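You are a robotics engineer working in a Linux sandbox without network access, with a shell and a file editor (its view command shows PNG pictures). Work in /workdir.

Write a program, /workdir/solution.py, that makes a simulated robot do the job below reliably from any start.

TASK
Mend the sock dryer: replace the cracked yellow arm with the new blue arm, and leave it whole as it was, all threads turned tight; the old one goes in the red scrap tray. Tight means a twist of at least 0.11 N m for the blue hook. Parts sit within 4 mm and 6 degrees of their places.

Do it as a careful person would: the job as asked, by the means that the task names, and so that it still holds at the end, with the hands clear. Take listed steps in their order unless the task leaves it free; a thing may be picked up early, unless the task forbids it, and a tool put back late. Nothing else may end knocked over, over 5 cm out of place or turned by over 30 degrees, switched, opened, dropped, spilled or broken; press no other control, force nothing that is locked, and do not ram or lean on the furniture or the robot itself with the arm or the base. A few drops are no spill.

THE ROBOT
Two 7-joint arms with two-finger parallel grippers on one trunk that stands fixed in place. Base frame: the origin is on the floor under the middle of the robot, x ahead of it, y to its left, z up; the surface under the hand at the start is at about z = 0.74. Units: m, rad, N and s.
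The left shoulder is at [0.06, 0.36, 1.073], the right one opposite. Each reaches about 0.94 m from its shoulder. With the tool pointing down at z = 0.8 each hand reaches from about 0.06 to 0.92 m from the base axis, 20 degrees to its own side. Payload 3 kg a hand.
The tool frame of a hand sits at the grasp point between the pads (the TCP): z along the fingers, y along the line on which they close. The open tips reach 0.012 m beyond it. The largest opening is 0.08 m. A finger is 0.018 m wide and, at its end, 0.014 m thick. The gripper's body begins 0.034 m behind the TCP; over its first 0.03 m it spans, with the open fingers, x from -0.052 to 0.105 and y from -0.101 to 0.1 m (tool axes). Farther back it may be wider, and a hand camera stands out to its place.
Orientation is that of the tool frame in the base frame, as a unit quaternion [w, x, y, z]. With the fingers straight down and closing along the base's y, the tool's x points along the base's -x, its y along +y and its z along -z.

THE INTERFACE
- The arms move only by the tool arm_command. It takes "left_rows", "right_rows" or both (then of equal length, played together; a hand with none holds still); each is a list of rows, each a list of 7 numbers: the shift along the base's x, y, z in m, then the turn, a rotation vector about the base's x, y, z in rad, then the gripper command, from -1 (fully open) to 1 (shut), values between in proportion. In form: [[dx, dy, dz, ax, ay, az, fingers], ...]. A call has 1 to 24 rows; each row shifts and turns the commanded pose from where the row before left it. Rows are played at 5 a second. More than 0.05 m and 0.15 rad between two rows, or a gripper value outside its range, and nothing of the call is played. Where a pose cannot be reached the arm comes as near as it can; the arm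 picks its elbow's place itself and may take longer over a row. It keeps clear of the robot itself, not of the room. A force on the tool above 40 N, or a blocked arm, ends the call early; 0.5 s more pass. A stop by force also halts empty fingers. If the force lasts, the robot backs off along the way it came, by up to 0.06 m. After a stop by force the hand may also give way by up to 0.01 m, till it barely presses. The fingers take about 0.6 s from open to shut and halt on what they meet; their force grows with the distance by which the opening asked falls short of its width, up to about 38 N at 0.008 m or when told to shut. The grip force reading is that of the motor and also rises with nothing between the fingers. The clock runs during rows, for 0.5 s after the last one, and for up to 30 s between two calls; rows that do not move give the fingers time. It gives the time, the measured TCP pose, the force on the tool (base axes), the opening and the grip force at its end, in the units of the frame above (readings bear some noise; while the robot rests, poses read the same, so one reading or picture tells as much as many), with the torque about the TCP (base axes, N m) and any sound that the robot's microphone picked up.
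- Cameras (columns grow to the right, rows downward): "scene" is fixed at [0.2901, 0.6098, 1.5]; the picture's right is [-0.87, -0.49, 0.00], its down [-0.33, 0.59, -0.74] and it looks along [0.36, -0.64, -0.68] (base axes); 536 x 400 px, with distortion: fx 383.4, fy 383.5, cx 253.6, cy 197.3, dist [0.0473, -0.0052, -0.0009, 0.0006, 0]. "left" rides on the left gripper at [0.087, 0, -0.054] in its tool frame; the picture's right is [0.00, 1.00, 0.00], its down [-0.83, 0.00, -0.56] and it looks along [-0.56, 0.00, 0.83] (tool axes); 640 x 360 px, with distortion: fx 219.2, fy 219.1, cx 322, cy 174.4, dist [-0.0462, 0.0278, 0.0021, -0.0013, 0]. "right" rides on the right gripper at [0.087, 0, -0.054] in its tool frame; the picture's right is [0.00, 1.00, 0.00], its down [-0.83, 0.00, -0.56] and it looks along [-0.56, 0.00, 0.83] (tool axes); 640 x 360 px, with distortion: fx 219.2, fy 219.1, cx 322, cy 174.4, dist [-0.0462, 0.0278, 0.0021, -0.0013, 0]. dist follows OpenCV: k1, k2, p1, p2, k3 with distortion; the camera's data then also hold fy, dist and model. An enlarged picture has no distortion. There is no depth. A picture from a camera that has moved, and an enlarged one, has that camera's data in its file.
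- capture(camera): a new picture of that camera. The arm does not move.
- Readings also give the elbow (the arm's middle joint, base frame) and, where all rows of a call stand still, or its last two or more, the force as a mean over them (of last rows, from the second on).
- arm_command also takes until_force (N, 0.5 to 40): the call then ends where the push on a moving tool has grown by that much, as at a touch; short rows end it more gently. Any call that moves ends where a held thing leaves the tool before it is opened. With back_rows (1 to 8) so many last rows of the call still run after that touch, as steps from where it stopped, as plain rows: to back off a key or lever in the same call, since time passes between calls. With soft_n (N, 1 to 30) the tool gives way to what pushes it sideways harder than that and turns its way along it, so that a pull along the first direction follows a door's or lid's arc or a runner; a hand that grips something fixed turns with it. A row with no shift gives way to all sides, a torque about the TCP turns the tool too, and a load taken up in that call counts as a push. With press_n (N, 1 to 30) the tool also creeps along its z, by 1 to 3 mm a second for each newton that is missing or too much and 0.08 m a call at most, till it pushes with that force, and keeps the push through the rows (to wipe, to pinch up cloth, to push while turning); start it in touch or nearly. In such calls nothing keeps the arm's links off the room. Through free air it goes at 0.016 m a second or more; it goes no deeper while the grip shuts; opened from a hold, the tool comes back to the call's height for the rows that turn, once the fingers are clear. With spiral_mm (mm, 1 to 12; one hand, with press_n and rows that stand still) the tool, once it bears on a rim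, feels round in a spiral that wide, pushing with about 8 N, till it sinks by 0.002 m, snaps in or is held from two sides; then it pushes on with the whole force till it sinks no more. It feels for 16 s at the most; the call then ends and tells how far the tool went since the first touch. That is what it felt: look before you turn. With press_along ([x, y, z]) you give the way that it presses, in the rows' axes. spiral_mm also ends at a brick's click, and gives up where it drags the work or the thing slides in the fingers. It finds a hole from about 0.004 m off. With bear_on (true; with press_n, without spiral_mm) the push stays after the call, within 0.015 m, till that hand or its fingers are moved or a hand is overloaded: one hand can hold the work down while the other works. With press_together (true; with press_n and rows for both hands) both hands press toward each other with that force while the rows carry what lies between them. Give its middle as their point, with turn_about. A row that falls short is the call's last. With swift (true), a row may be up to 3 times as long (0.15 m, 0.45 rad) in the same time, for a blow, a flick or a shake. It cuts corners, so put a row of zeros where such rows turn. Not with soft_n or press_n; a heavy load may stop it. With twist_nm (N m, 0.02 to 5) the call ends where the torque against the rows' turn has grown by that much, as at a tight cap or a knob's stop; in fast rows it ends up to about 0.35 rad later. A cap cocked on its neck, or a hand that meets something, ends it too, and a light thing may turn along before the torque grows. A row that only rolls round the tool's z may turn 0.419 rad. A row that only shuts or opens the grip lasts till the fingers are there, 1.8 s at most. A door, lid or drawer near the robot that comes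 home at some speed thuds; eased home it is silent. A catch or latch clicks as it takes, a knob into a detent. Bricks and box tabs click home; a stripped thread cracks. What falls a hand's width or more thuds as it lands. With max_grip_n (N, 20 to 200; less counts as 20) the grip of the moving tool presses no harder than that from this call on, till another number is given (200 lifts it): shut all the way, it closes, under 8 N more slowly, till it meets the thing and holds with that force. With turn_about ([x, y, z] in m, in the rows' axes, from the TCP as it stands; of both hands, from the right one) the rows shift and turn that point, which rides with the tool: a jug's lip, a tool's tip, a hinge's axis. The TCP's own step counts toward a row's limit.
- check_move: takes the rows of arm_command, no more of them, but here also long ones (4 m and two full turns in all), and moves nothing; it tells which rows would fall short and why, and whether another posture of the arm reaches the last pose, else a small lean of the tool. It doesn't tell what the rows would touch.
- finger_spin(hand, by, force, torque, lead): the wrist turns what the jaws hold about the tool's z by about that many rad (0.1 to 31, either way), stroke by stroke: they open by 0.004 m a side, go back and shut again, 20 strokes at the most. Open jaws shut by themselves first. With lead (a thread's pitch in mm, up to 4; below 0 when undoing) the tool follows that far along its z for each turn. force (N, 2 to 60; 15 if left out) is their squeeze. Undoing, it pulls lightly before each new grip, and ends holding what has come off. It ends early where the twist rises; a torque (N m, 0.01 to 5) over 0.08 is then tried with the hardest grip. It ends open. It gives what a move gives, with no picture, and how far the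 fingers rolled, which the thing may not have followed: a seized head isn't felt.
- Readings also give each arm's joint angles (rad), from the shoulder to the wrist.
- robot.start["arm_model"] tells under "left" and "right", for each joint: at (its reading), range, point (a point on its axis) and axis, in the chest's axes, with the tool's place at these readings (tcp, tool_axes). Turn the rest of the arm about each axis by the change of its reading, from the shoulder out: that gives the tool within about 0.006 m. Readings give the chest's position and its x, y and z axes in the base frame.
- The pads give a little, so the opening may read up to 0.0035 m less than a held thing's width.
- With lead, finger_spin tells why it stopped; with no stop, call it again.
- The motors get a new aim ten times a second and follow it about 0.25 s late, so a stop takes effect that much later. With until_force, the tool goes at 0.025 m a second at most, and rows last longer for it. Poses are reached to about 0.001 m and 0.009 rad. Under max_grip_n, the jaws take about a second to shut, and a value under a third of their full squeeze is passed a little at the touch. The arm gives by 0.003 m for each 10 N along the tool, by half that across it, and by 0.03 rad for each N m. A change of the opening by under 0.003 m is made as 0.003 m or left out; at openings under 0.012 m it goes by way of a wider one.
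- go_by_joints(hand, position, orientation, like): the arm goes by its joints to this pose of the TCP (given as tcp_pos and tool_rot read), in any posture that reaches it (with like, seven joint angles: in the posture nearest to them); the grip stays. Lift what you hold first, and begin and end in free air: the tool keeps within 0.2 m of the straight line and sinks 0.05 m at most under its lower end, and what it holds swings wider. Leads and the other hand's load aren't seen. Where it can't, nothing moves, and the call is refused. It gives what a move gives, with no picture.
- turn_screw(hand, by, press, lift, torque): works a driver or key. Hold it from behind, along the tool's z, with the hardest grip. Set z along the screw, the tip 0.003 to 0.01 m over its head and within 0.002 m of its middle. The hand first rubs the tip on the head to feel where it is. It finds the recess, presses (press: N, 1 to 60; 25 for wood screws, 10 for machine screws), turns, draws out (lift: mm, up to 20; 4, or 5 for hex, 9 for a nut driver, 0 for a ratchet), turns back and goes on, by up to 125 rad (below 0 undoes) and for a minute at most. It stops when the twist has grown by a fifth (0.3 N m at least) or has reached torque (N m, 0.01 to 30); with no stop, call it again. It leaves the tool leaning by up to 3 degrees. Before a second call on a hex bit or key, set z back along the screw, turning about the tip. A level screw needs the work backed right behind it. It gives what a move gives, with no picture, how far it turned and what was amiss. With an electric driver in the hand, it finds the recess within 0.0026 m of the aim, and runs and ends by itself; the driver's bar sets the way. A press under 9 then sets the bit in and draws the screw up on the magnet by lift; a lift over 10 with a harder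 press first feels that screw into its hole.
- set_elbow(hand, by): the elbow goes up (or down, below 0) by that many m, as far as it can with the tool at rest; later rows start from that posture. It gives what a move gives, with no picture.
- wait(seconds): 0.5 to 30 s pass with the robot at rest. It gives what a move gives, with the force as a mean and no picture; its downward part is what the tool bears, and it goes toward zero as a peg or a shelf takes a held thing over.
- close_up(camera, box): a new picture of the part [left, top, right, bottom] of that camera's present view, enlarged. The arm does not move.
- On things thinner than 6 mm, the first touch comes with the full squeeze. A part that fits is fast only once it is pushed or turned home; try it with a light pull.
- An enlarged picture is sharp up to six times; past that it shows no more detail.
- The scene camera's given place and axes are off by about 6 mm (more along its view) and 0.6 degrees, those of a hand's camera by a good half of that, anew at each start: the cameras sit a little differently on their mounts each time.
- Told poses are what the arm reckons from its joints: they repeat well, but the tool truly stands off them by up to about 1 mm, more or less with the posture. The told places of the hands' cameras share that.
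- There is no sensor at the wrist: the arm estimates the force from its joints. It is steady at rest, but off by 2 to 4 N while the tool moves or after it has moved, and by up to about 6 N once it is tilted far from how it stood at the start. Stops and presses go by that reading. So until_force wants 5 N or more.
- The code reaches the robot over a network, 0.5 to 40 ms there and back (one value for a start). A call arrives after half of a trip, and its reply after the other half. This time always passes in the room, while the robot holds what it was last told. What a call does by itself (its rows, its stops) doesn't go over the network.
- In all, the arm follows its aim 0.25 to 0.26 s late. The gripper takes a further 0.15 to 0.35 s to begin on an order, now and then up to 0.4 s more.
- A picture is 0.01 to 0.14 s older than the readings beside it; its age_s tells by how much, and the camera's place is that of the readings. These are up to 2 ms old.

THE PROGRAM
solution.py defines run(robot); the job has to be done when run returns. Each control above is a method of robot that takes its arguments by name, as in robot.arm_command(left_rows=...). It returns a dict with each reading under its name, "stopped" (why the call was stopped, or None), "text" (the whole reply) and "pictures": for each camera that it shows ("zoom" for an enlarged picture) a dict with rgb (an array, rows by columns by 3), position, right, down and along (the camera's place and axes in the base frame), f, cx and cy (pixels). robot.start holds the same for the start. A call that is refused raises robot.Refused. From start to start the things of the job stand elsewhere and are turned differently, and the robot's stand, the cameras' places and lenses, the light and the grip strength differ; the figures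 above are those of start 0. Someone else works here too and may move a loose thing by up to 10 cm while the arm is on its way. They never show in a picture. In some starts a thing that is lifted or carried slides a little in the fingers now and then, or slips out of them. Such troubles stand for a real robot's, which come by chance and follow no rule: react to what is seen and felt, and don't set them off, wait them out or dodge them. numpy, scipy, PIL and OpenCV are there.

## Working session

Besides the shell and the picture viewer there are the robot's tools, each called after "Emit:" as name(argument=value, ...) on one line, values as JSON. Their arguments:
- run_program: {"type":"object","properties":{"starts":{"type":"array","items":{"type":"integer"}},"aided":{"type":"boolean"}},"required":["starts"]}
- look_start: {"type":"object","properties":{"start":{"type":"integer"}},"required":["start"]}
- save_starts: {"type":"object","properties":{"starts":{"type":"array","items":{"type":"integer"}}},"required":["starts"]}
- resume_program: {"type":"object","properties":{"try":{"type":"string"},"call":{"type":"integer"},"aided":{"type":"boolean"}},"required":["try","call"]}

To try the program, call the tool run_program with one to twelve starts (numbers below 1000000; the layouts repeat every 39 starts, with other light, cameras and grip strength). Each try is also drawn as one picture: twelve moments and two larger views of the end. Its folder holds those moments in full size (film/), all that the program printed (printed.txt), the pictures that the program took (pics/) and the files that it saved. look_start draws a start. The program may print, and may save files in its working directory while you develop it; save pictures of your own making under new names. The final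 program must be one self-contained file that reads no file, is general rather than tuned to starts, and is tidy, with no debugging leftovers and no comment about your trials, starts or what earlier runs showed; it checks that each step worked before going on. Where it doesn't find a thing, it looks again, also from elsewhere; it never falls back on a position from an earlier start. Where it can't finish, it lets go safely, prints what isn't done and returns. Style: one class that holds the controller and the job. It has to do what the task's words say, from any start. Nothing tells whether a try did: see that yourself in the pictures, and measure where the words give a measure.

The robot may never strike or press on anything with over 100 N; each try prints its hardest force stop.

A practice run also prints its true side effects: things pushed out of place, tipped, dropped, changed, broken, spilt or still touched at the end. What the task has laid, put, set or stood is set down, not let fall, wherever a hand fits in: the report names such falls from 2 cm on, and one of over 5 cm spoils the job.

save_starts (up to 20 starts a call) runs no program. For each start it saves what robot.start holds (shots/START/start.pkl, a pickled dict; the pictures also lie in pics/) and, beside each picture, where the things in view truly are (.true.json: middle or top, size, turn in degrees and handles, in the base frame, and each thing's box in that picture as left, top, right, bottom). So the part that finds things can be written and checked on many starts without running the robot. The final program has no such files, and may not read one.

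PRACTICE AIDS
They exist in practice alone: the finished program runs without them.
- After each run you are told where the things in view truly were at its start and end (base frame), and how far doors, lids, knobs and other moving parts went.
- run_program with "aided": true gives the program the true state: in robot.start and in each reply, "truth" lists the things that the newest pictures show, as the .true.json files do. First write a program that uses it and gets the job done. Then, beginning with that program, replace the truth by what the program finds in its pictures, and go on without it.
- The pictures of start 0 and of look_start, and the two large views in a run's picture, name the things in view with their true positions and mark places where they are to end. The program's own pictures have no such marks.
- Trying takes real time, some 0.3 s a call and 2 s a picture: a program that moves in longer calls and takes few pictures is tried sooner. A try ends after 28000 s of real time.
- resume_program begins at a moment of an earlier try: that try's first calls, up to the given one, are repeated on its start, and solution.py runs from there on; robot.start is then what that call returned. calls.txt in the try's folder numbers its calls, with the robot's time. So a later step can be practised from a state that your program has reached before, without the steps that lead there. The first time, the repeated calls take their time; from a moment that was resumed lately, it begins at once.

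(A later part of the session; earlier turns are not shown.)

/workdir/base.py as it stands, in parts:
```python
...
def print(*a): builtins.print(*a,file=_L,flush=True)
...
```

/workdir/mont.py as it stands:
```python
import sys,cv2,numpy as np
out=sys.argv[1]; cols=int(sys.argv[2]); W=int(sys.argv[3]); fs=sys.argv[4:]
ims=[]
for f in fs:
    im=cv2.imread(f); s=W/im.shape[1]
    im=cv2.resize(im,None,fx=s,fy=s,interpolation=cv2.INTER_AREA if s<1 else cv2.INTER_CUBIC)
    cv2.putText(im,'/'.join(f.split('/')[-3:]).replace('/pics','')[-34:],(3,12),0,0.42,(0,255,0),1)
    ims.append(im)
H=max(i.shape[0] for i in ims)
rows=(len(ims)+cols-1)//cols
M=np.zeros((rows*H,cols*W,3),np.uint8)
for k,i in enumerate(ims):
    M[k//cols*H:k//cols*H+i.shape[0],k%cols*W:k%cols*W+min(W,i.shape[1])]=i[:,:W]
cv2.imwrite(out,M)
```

```bash
cd /workdir && for f in e5.py e7.py e8.py e9.py; do echo "## $f"; cat $f; done; tail -n 40 runs/013_start0/log.txt | cut -c1-260
```

```text
## e5.py
def run(robot):
    b=B(robot); h='right'; b.g[h]=1
    H=np.array([0.68,-0.05,0.])
    R=Rz(np.pi/2)@DOWN
    b.move(h,H+[0,0,1.0],R)
    P=np.array([0.53,-0.27,0.])
    b.move(h,P+[0,0,1.0],DOWN)
    b.move(h,P+[0,0,0.83],DOWN)
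    b.rows(h,[[0,0,-0.002,0,0,0,1]]*10,until_force=5)
    b.grip(h,0); b.move(h,P+[0,0,0.95]); b.truth('hook',h)
    b.move(h,H+[0,0,0.95],DOWN,g=-0.3)
    b.move(h,H+[0,0,0.87],DOWN)
    b.move(h,H+[0,0,0.841],DOWN,until_force=8)
    b.fine(h,H+[0,0,0.841],DOWN)
    robot.capture(camera=h)
    b.rows(h,[[0,0,0,0,0,0,1]]*4)
    b.zoom(h,H+[0,0,0.83],0.08)
    b.rows(h,[[0,0,0.004,0,0,0,1]]*10)
    b.move(h,H+[0,0,0.95])
    robot.capture(camera=h)
    b.truth('lid',h)
    P=np.array([0.80,-0.27,0.])
    b.move(h,P+[0,0,0.95],Rz(np.pi/2)@DOWN)
    b.move(h,P+[0,0,0.86])
    robot.capture(camera=h)
    b.move(h,P+[0,0,0.78],until_force=8)
    b.rows(h,[[0,0,-0.002,0,0,0,1]]*15,until_force=5)
    b.grip(h,-0.3); b.move(h,P+[0,0,0.95]); b.truth('lid',h)
    b.move(h,H+[0,0,0.92],DOWN)
    b.zoom(h,H+[0,0,0.82],0.06)
    u=np.array([np.cos(np.radians(150)),np.sin(np.radians(150)),0])
    R=Rz(np.radians(-30))@DOWN
    G=H+u*0.09
    b.move(h,G+[0,0,0.9],R,g=0.3)
    b.move(h,G+[0,0,0.815],R,until_force=8)
    b.fine(h,G+[0,0,0.815],R)
    b.rows(h,[[0,0,0,0,0,0,1]]*4)
    robot.capture(camera=h)
    b.truth('yellow',h)
    for i in range(5): b.rows(h,[[0,0,0.002,0,0,0,1]]*4)
    b.truth('yellow',h)
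    b.move(h,G+[0,0,0.9])
    b.truth('yellow',h)
    b.move(h,[0.6,-0.12,1.0],Rz(0)@DOWN)
    l='left'
    b.move(l,[0.6,0.3,1.05],Rz(-np.pi/2)@DOWN)
    b.lookat(l,[0.62,0.08,1.0],[0.62,-0.12,0.975])
    robot.capture(camera=l)
    b.zoom(l,[0.61,-0.12,0.975],0.1)
    b.zoom(l,[0.66,-0.12,0.985],0.04)
    b.zoom(l,H+[0,0,0.82],0.05)
    b.truth('yellow',l)
    b.move(h,[0.6,-0.35,1.0])
    b.move(l,[0.6,0.2,1.05],Rz(-np.pi/6)@DOWN)
    b.lookat(l,H+u*0.02+[0,0,0.96],H+u*0.04+[0,0,0.82],up=-u)
    robot.capture(camera=l)
    b.zoom(l,H+u*0.02+[0,0,0.82],0.05)
    b.move(l,H+u*0.03+[0,0,0.97],Rz(-np.pi/6)@DOWN)
    b.move(l,H+u*0.03+[0,0,0.88],Rz(-np.pi/6)@DOWN)
    b.zoom(l,H+u*0.02+[0,0,0.82],0.05)
## e7.py
def run(robot):
    b=B(robot); h='left'; b.g['right']=-0.3
    H=np.array([0.68,-0.05,0.])
    b.move('right',[0.55,-0.42,1.0])
    u=np.array([np.cos(np.radians(150)),np.sin(np.radians(150)),0])
    R=Rz(np.radians(-30))@DOWN
    G=H+u*0.09
    b.move(h,G+[0,0,1.0],R,g=0.3)
    b.move(h,G+[0,0,0.85],R)
    b.move(h,G+[0,0,0.815],R,until_force=8)
    b.fine(h,G+[0,0,0.815],R)
    b.rows(h,[[0,0,0,0,0,0,1]]*4)
    b.rows(h,[[0,0,0.004,0,0,0,1]]*10)
    b.move(h,G+[0,0,0.93])
    T=np.array([0.68,0.29,0])
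    R2=Rz(-np.pi/2)@DOWN
    b.move(h,T+[0,0,0.93],R2)
    b.move(h,T+[0,0,0.83],R2)
    b.rows(h,[[0,0,-0.002,0,0,0,1]]*15,until_force=5)
    b.truth('yellow',h)
    b.rows(h,[[0,0,0,0,0,0,-1]]*6)
    b.truth('yellow',h)
    b.move(h,T+[0,0,0.95],R2)
    b.truth('yellow',h)
    b.move(h,[0.4,0.5,1.05],R2)
    h='right'
    b.move(h,H+u*0.03+[0,0,0.97],Rz(-np.pi/6)@DOWN)
    b.move(h,H-u*0.04+[0,0,0.9],Rz(-np.pi/6)@DOWN)
    b.zoom(h,H+u*0.02+[0,0,0.82],0.04)
    b.move(h,H+u*0.03+[0,0,0.88],Rz(-np.pi/6)@DOWN)
    b.zoom(h,H+u*0.02+[0,0,0.82],0.04)
    N=np.array([0.673+0.0785-0.0785-0.0045,-0.38,0])
    b.move(h,H+u*0.03+[0,0,0.97])
    b.move(h,N+[0,0,0.97],Rz(np.pi/2)@DOWN,g=0.3)
    RN=Rz(np.pi)@DOWN
    b.move(h,N+[0,0,0.86],RN)
    b.move(h,N+[0,0,0.826],RN,until_force=8)
    b.fine(h,N+[0,0,0.826],RN)
    b.rows(h,[[0,0,0,0,0,0,1]]*4)
    robot.capture(camera=h)
    for i in range(2): b.rows(h,[[0,0,0.004,0,0,0,1]]*5)
    b.move(h,N+[0,0,0.95],RN)
    b.move(h,(N+G)/2+[0,0,0.95],Rz(np.pi/2)@DOWN)
    b.move(h,G+[0,0,0.93],R)
    b.fine(h,G+[0,0,0.85],R)
    b.truth('blue arm',h)
    b.rows(h,[[0,0,-0.002,0,0,0,1]]*22,until_force=8)
    b.truth('blue arm',h)
    b.rows(h,[[0,0,0,0,0,0,0.3]]*4)
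    b.move(h,G+[0,0,0.95],R)
    P=np.array([0.799,-0.271,0.]); RL=Rz(np.pi/2)@DOWN
    b.move(h,P+[0,0,0.95],RL,g=-0.3)
    b.move(h,P+[0,0,0.86],RL)
    b.move(h,P+[0,0,0.76],RL,until_force=8)
    b.fine(h,P+[0,0,0.76],RL)
    b.rows(h,[[0,0,0,0,0,0,1]]*4)
    b.move(h,P+[0,0,0.93],RL)
    b.move(h,H+[0,0,0.93],DOWN)
    b.fine(h,H+[0,0,0.88],DOWN)
    b.rows(h,[[0,0,-0.002,0,0,0,1]]*22,until_force=8)
    b.truth('lid',h)
    b.rows(h,[[0,0,0,0,0,0,-0.3]]*4)
    b.move(h,H+[0,0,0.97],DOWN)
    P=np.array([0.53,-0.27,0.])
    b.move(h,P+[0,0,0.97],DOWN,g=0)
    b.move(h,P+[0,0,0.85],DOWN)
    b.move(h,P+[0,0,0.818],DOWN,until_force=8)
    b.fine(h,P+[0,0,0.818],DOWN)
    b.rows(h,[[0,0,0,0,0,0,1]]*4)
    b.move(h,P+[0,0,0.97],DOWN)
    R=Rz(np.pi/2)@DOWN
    b.move(h,H+[0,0,0.97],R)
    b.fine(h,H+[0,0,0.94],R)
    b.truth('hook',h)
    b.rows(h,[[0,0,-0.001,0,0,0,1]]*22,until_force=8)
    b.truth('hook',h)
    b.rows(h,[[0,0,0,0,0,0,1]]*4)
## e8.py
def run(robot):
    b=B(robot); h='right'; b.g[h]=1
    H=np.array([0.68,-0.05,0.])
    b.rows(h,[[0,0,0,0,0,0,1]]*6,press_n=8,spiral_mm=3)
    print(b.st['text'])
    b.truth('hook',h)
    b.rows(h,[[0,0,0,0,0,0,1]]*4)
    b.rows(h,[[0,0,-0.000625/8,0,0,-np.pi/8,1]]*8,press_n=4)
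    b.truth('hook',h)
    R=Rz(np.pi/2)@DOWN
    for k in range(1,7):
        z=b.pose(h)[0][2]
        b.grip(h,0)
        b.move(h,b.pose(h)[0]+[0,0,0.02])
        b.rows(h,[[0,0,0,0,0,np.pi/8,0]]*8)
        b.fine(h,H+[0,0,0.922-0.000625*k],R)
        b.rows(h,[[0,0,0,0,0,0,1]]*4)
        b.rows(h,[[0,0,-0.000625/8,0,0,-np.pi/8,1]]*8)
        b.truth('hook',h)
    b.grip(h,0)
    b.move(h,b.pose(h)[0]+[0,0,0.02])
    b.rows(h,[[0,0,0,0,0,np.pi/8,0]]*8+[[0,0,0,0,0,np.pi/8,0]]*8)
    b.fine(h,H+[0,0,0.9175],Rz(1.5*np.pi-0.0)@DOWN)
    b.rows(h,[[0,0,0,0,0,0,1]]*4)
    b.rows(h,[[0,0,0,0,0,-np.pi/8,1]]*4)
    for i in range(26):
        b.rows(h,[[0,0,0,0,0,-np.radians(5),1]]*2+[[0,0,0,0,0,0,1]]*3)
        if i%2: b.truth('hook',h)
## e9.py
def run(robot):
    b=B(robot); h='right'; b.g[h]=1
    H=np.array([0.68,-0.05,0.])
    R=Rz(np.radians(150))@DOWN
    b.move(h,H+[0,0,0.94],R)
    b.fine(h,H+[0,0,0.935],R)
    b.rows(h,[[0,0,-0.001,0,0,0,1]]*18,until_force=8)
    b.truth('hook',h)
    b.rows(h,[[0,0,0,0,0,0,1]]*6,press_n=8,spiral_mm=3)
    b.truth('hook',h)
    b.rows(h,[[0,0,-0.000625/8,0,0,-np.pi/8,1]]*8,press_n=4)
    b.truth('hook',h)
    for k in range(1,7):
        b.grip(h,-1)
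        b.rows(h,[[0,0,0,0,0,np.pi/8,-1]]*8)
        b.fine(h,H+[0,0,0.922-0.000625*k],R)
        b.rows(h,[[0,0,0,0,0,0,1]]*4)
        b.rows(h,[[0,0,-0.000625/8,0,0,-np.pi/8,1]]*8,twist_nm=0.3)
        b.truth('hook',h)
    b.grip(h,-1)
    b.rows(h,[[0,0,0,0,0,np.pi/8,-1]]*8)
    b.fine(h,H+[0,0,0.9175],R)
    b.rows(h,[[0,0,0,0,0,0,1]]*4)
    b.rows(h,[[0,0,0,0,0,-np.pi/8,1]]*6,twist_nm=0.3)
    for i in range(30):
        b.rows(h,[[0,0,0,0,0,-np.radians(2),1]]*2+[[0,0,0,0,0,0,1]]*3)
        if b.st[h+'_moment'][2]>0.5: break
    b.truth('hook',h)
    for i in range(14):
        b.rows(h,[[0,0,0,0,0,np.radians(1.5),1]]*2+[[0,0,0,0,0,0,1]]*3)
    b.truth('hook',h)
rows t 335.6 [0.6794, -0.0495, 0.918] yaw -30.3 F [1.7, -0.3, -1.4] M [0.16, 0.19, -0.04] op 0.0801 0.1 stop None []
rows t 337.7 [0.6805, -0.0501, 0.9177] yaw 150.2 F [0.2, -0.3, 0.8] M [0.14, -0.06, -0.04] op 0.0801 0.1 stop None []
move right [ 0.68   -0.05    0.9175] -> [0.6807, -0.0503, 0.9172] F [0.3, -1.3, -0.2] M [0.29, 0.02, 0.08] op 0.0801
move right [ 0.68   -0.05    0.9175] -> [0.679, -0.0499, 0.9172] F [3.8, 1.1, 0.2] M [0.06, 0.47, 0.02] op 0.0801
move right [ 0.68   -0.05    0.9175] -> [0.6801, -0.0494, 0.9171] F [2.4, 1.1, 0.0] M [0.0, 0.27, -0.01] op 0.0801
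move right [ 0.68   -0.05    0.9175] -> [0.6806, -0.0503, 0.9184] F [2.2, 1.7, -1.3] M [-0.09, 0.24, -0.07] op 0.0801
rows t 342.7 [0.6806, -0.0504, 0.9183] yaw 149.7 F [1.4, -1.0, -0.7] M [0.14, 0.26, -0.06] op 0.007 38.1 stop None []
rows t 344.5 [0.6796, -0.05, 0.9177] yaw 14.7 F [-0.7, 1.4, -0.7] M [0.09, 0.18, 0.02] op 0.007 38.0 stop None []
rows t 346.0 [0.6796, -0.0499, 0.9177] yaw 10.9 F [-1.6, 0.9, -0.3] M [0.13, 0.11, -0.09] op 0.007 38.5 stop None []
rows t 347.5 [0.6796, -0.0499, 0.9177] yaw 6.9 F [-1.7, 1.3, -0.6] M [0.13, 0.05, -0.03] op 0.007 37.7 stop None []
rows t 349.0 [0.6795, -0.0499, 0.9177] yaw 2.6 F [0.9, 0.6, -1.4] M [0.32, 0.34, 0.02] op 0.007 37.9 stop None []
rows t 350.6 [0.6795, -0.0498, 0.9176] yaw -1.3 F [-2.8, 2.2, -0.9] M [-0.05, -0.03, -0.03] op 0.007 37.7 stop None []
rows t 352.1 [0.6795, -0.0498, 0.9176] yaw -5.2 F [-1.4, 0.6, -0.7] M [0.24, 0.21, -0.01] op 0.007 37.7 stop None []
rows t 353.6 [0.6795, -0.0498, 0.9176] yaw -8.9 F [-1.5, 1.9, 0.6] M [0.13, 0.11, -0.03] op 0.007 37.8 stop None []
rows t 355.1 [0.6795, -0.0497, 0.9176] yaw -13.2 F [-0.4, 2.2, -0.6] M [0.21, 0.16, -0.06] op 0.007 37.8 stop None []
rows t 356.7 [0.6795, -0.0497, 0.9176] yaw -17.2 F [-2.4, 3.0, -0.7] M [0.15, -0.08, -0.09] op 0.007 38.3 stop None []
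rows t 358.2 [0.6795, -0.0496, 0.9176] yaw -21.1 F [-1.5, 0.1, 0.0] M [0.25, -0.05, -0.01] op 0.007 37.6 stop None []
rows t 359.7 [0.6796, -0.0496, 0.9175] yaw -25.3 F [-0.7, 1.6, -0.3] M [0.24, 0.14, 0.01] op 0.007 38.3 stop None []
rows t 361.3 [0.6796, -0.0496, 0.9175] yaw -29.2 F [-0.2, 1.7, -0.5] M [0.17, 0.18, -0.06] op 0.007 38.2 stop None []
rows t 362.8 [0.6796, -0.0495, 0.9175] yaw -32.9 F [-1.1, 3.5, 0.3] M [0.09, 0.09, 0.08] op 0.007 38.1 stop None []
rows t 364.3 [0.6796, -0.0495, 0.9175] yaw -36.8 F [-0.9, 1.7, 1.5] M [0.19, 0.03, 0.18] op 0.007 38.0 stop None []
rows t 365.8 [0.6796, -0.0495, 0.9175] yaw -40.9 F [-0.8, 1.1, -0.3] M [0.29, 0.13, -0.04] op 0.0073 37.6 stop None []
rows t 367.4 [0.6796, -0.0495, 0.9175] yaw -44.7 F [0.4, 3.7, 0.7] M [-0.02, 0.29, 0.18] op 0.0073 38.3 stop None []
rows t 368.9 [0.6796, -0.0493, 0.9174] yaw -48.4 F [-0.5, 2.0, -0.6] M [0.05, 0.31, 0.62] op 0.0073 38.0 stop None []
   T blue hook [0.68, -0.05, 0.882] -47.0 0 [0.839, 0.924]
rows t 370.5 [0.6796, -0.0494, 0.9174] yaw -46.7 F [-1.6, 1.0, -1.2] M [0.43, 0.1, -0.12] op 0.0073 38.2 stop None []
rows t 372.0 [0.6797, -0.0495, 0.9174] yaw -43.9 F [-1.5, 2.2, -1.7] M [0.26, 0.07, -0.29] op 0.0073 38.6 stop None []
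rows t 373.5 [0.6797, -0.0495, 0.9174] yaw -40.6 F [0.3, 1.0, -1.5] M [0.2, -0.02, -0.28] op 0.0073 38.4 stop None []
rows t 375.0 [0.6797, -0.0495, 0.9174] yaw -37.7 F [-2.0, 4.4, -2.5] M [-0.19, -0.17, -0.06] op 0.0073 37.6 stop None []
rows t 376.6 [0.6797, -0.0495, 0.9174] yaw -34.7 F [-1.7, 3.3, 0.2] M [0.02, -0.05, -0.08] op 0.0073 38.0 stop None []
rows t 378.1 [0.6796, -0.0495, 0.9174] yaw -31.6 F [0.1, 1.9, -0.1] M [0.15, 0.08, -0.04] op 0.0073 37.6 stop None []
rows t 379.6 [0.6796, -0.0496, 0.9174] yaw -28.4 F [0.8, 2.9, 0.1] M [0.0, 0.19, -0.01] op 0.0073 38.5 stop None []
rows t 381.1 [0.6796, -0.0496, 0.9174] yaw -25.7 F [-1.0, 5.1, -0.4] M [-0.03, 0.06, -0.16] op 0.0073 37.7 stop None []
rows t 382.7 [0.6796, -0.0496, 0.9175] yaw -22.3 F [-0.2, 4.7, -0.4] M [-0.04, 0.22, -0.08] op 0.0073 38.2 stop None []
rows t 384.2 [0.6796, -0.0496, 0.9175] yaw -19.2 F [0.1, 2.8, -1.4] M [0.12, 0.17, -0.07] op 0.0073 38.4 stop None []
rows t 385.7 [0.6796, -0.0497, 0.9175] yaw -16.4 F [-0.4, 2.7, -0.6] M [0.17, 0.13, 0.01] op 0.0073 37.7 stop None []
rows t 387.3 [0.6796, -0.0497, 0.9175] yaw -13.4 F [-2.2, 2.9, -2.9] M [0.21, 0.09, -0.14] op 0.0073 37.6 stop None []
rows t 388.8 [0.6796, -0.0497, 0.9175] yaw -10.3 F [-2.3, 3.6, 0.3] M [0.0, 0.01, -0.05] op 0.0073 38.2 stop None []
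rows t 390.3 [0.6796, -0.0497, 0.9175] yaw -7.5 F [-2.6, 1.1, 0.8] M [0.18, 0.02, -0.05] op 0.0073 37.7 stop None []
   T blue hook [0.68, -0.05, 0.882] -8.0 0 [0.839, 0.924]
```

```bash
cd /workdir && ls runs/009_start0/pics | grep png | tr '\n' ' '; python3 - <<'EOF'
import pickle
d=pickle.load(open('/workdir/shots/0/start.pkl','rb'))
print(d.keys()); print(d['text'][:600]); print(d['arm_model']['left'])
EOF
nproc
```

```text
104_right.png 113_right.png 115_zoom.png 119_right.png 120_right.png 123_right.png 129_right.png 132_zoom.png 141_right.png 142_right.png 149_right.png 151_right.png 156_left.png 157_zoom.png 158_zoom.png dict_keys(['stopped', 'text', 'time', 'left_tcp_pos', 'left_tool_rot', 'left_contact_force', 'left_moment', 'left_opening', 'left_gripper_force', 'left_joint angles', 'left_elbow', 'right_tcp_pos', 'right_tool_rot', 'right_contact_force', 'right_moment', 'right_opening', 'right_gripper_force', 'right_joint angles', 'right_elbow', 'chest position', 'chest axes', 'pictures', 'arm_model'])
time: 0.0
left_tcp_pos: [0.6499, 0.1535, 1.1669]
left_tool_rot: [0.0, 0.0, 1.0, 0.0]
left_contact_force: [0.0, 0.0, 0.0]
left_moment: [0.0, 0.0, -0.02]
left_opening: 0.0801
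left_gripper_force: 0.1
left_joint angles: [0.271, 0.202, 0.075, 1.56, -0.016, 1.379, 0.346]
left_elbow: [0.197, 0.3158, 1.3659]
right_tcp_pos: [0.5584, -0.2203, 1.1002]
right_tool_rot: [0.0, 0.001, 1.0, 0.0]
right_contact_force: [0.0, 0.0, 0.0]
right_moment: [0.0, 0.01, 0.0]
right_opening: 0.0801
right_gripper_force: 0.1
right_joint angles: [0.171, -0.112, 0.099, 2.122, 0.01, 1.129, 0.267]
right_elbow: [0.104, -0.344, 1.39
{'at': [0.27053, 0.20228, 0.07435, 1.5605, -0.01518, 1.37968, 0.34592], 'range': [[-2.86234, 2.86234], [-1.72788, 1.72788], [-2.86234, 2.86234], [0.10472, 3.03687], [-2.86234, 2.86234], [-0.57596, 3.12414], [-3.64774, 2.07694]], 'point': [[0.06, 0.36, 0.0], [0.06, 0.36, 0.0], [0.1212, 0.343, 0.3096], [0.1972, 0.3156, 0.293], [0.567, 0.1835, 0.3009], [0.567, 0.1835, 0.3009], [0.6497, 0.1536, 0.1939]], 'axis': [[0.0, 0.0, -1.0], [0.2673, 0.9636, 0.0], [-0.1936, 0.0537, -0.9796], [0.3367, 0.9415, -0.0149], [-0.9234, 0.3332, 0.1903], [0.3394, 0.9406, 0.0], [0.0003, -0.0001, 1.0]], 'slides': [False, False, False, False, False, False, False], 'tcp': [0.6497, 0.1536, 0.0939], 'tool_axes': [[-1.0, 0.0004, 0.0003], [0.0004, 1.0, 0.0001], [-0.0003, 0.0001, -1.0]]}
2
```

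```bash
cd /workdir && python3 mont.py m.png 3 640 runs/009_start0/pics/{104_right,119_right,120_right,123_right,132_zoom,141_right,151_right,157_zoom,158_zoom}.png
```

```text
(no output)
```

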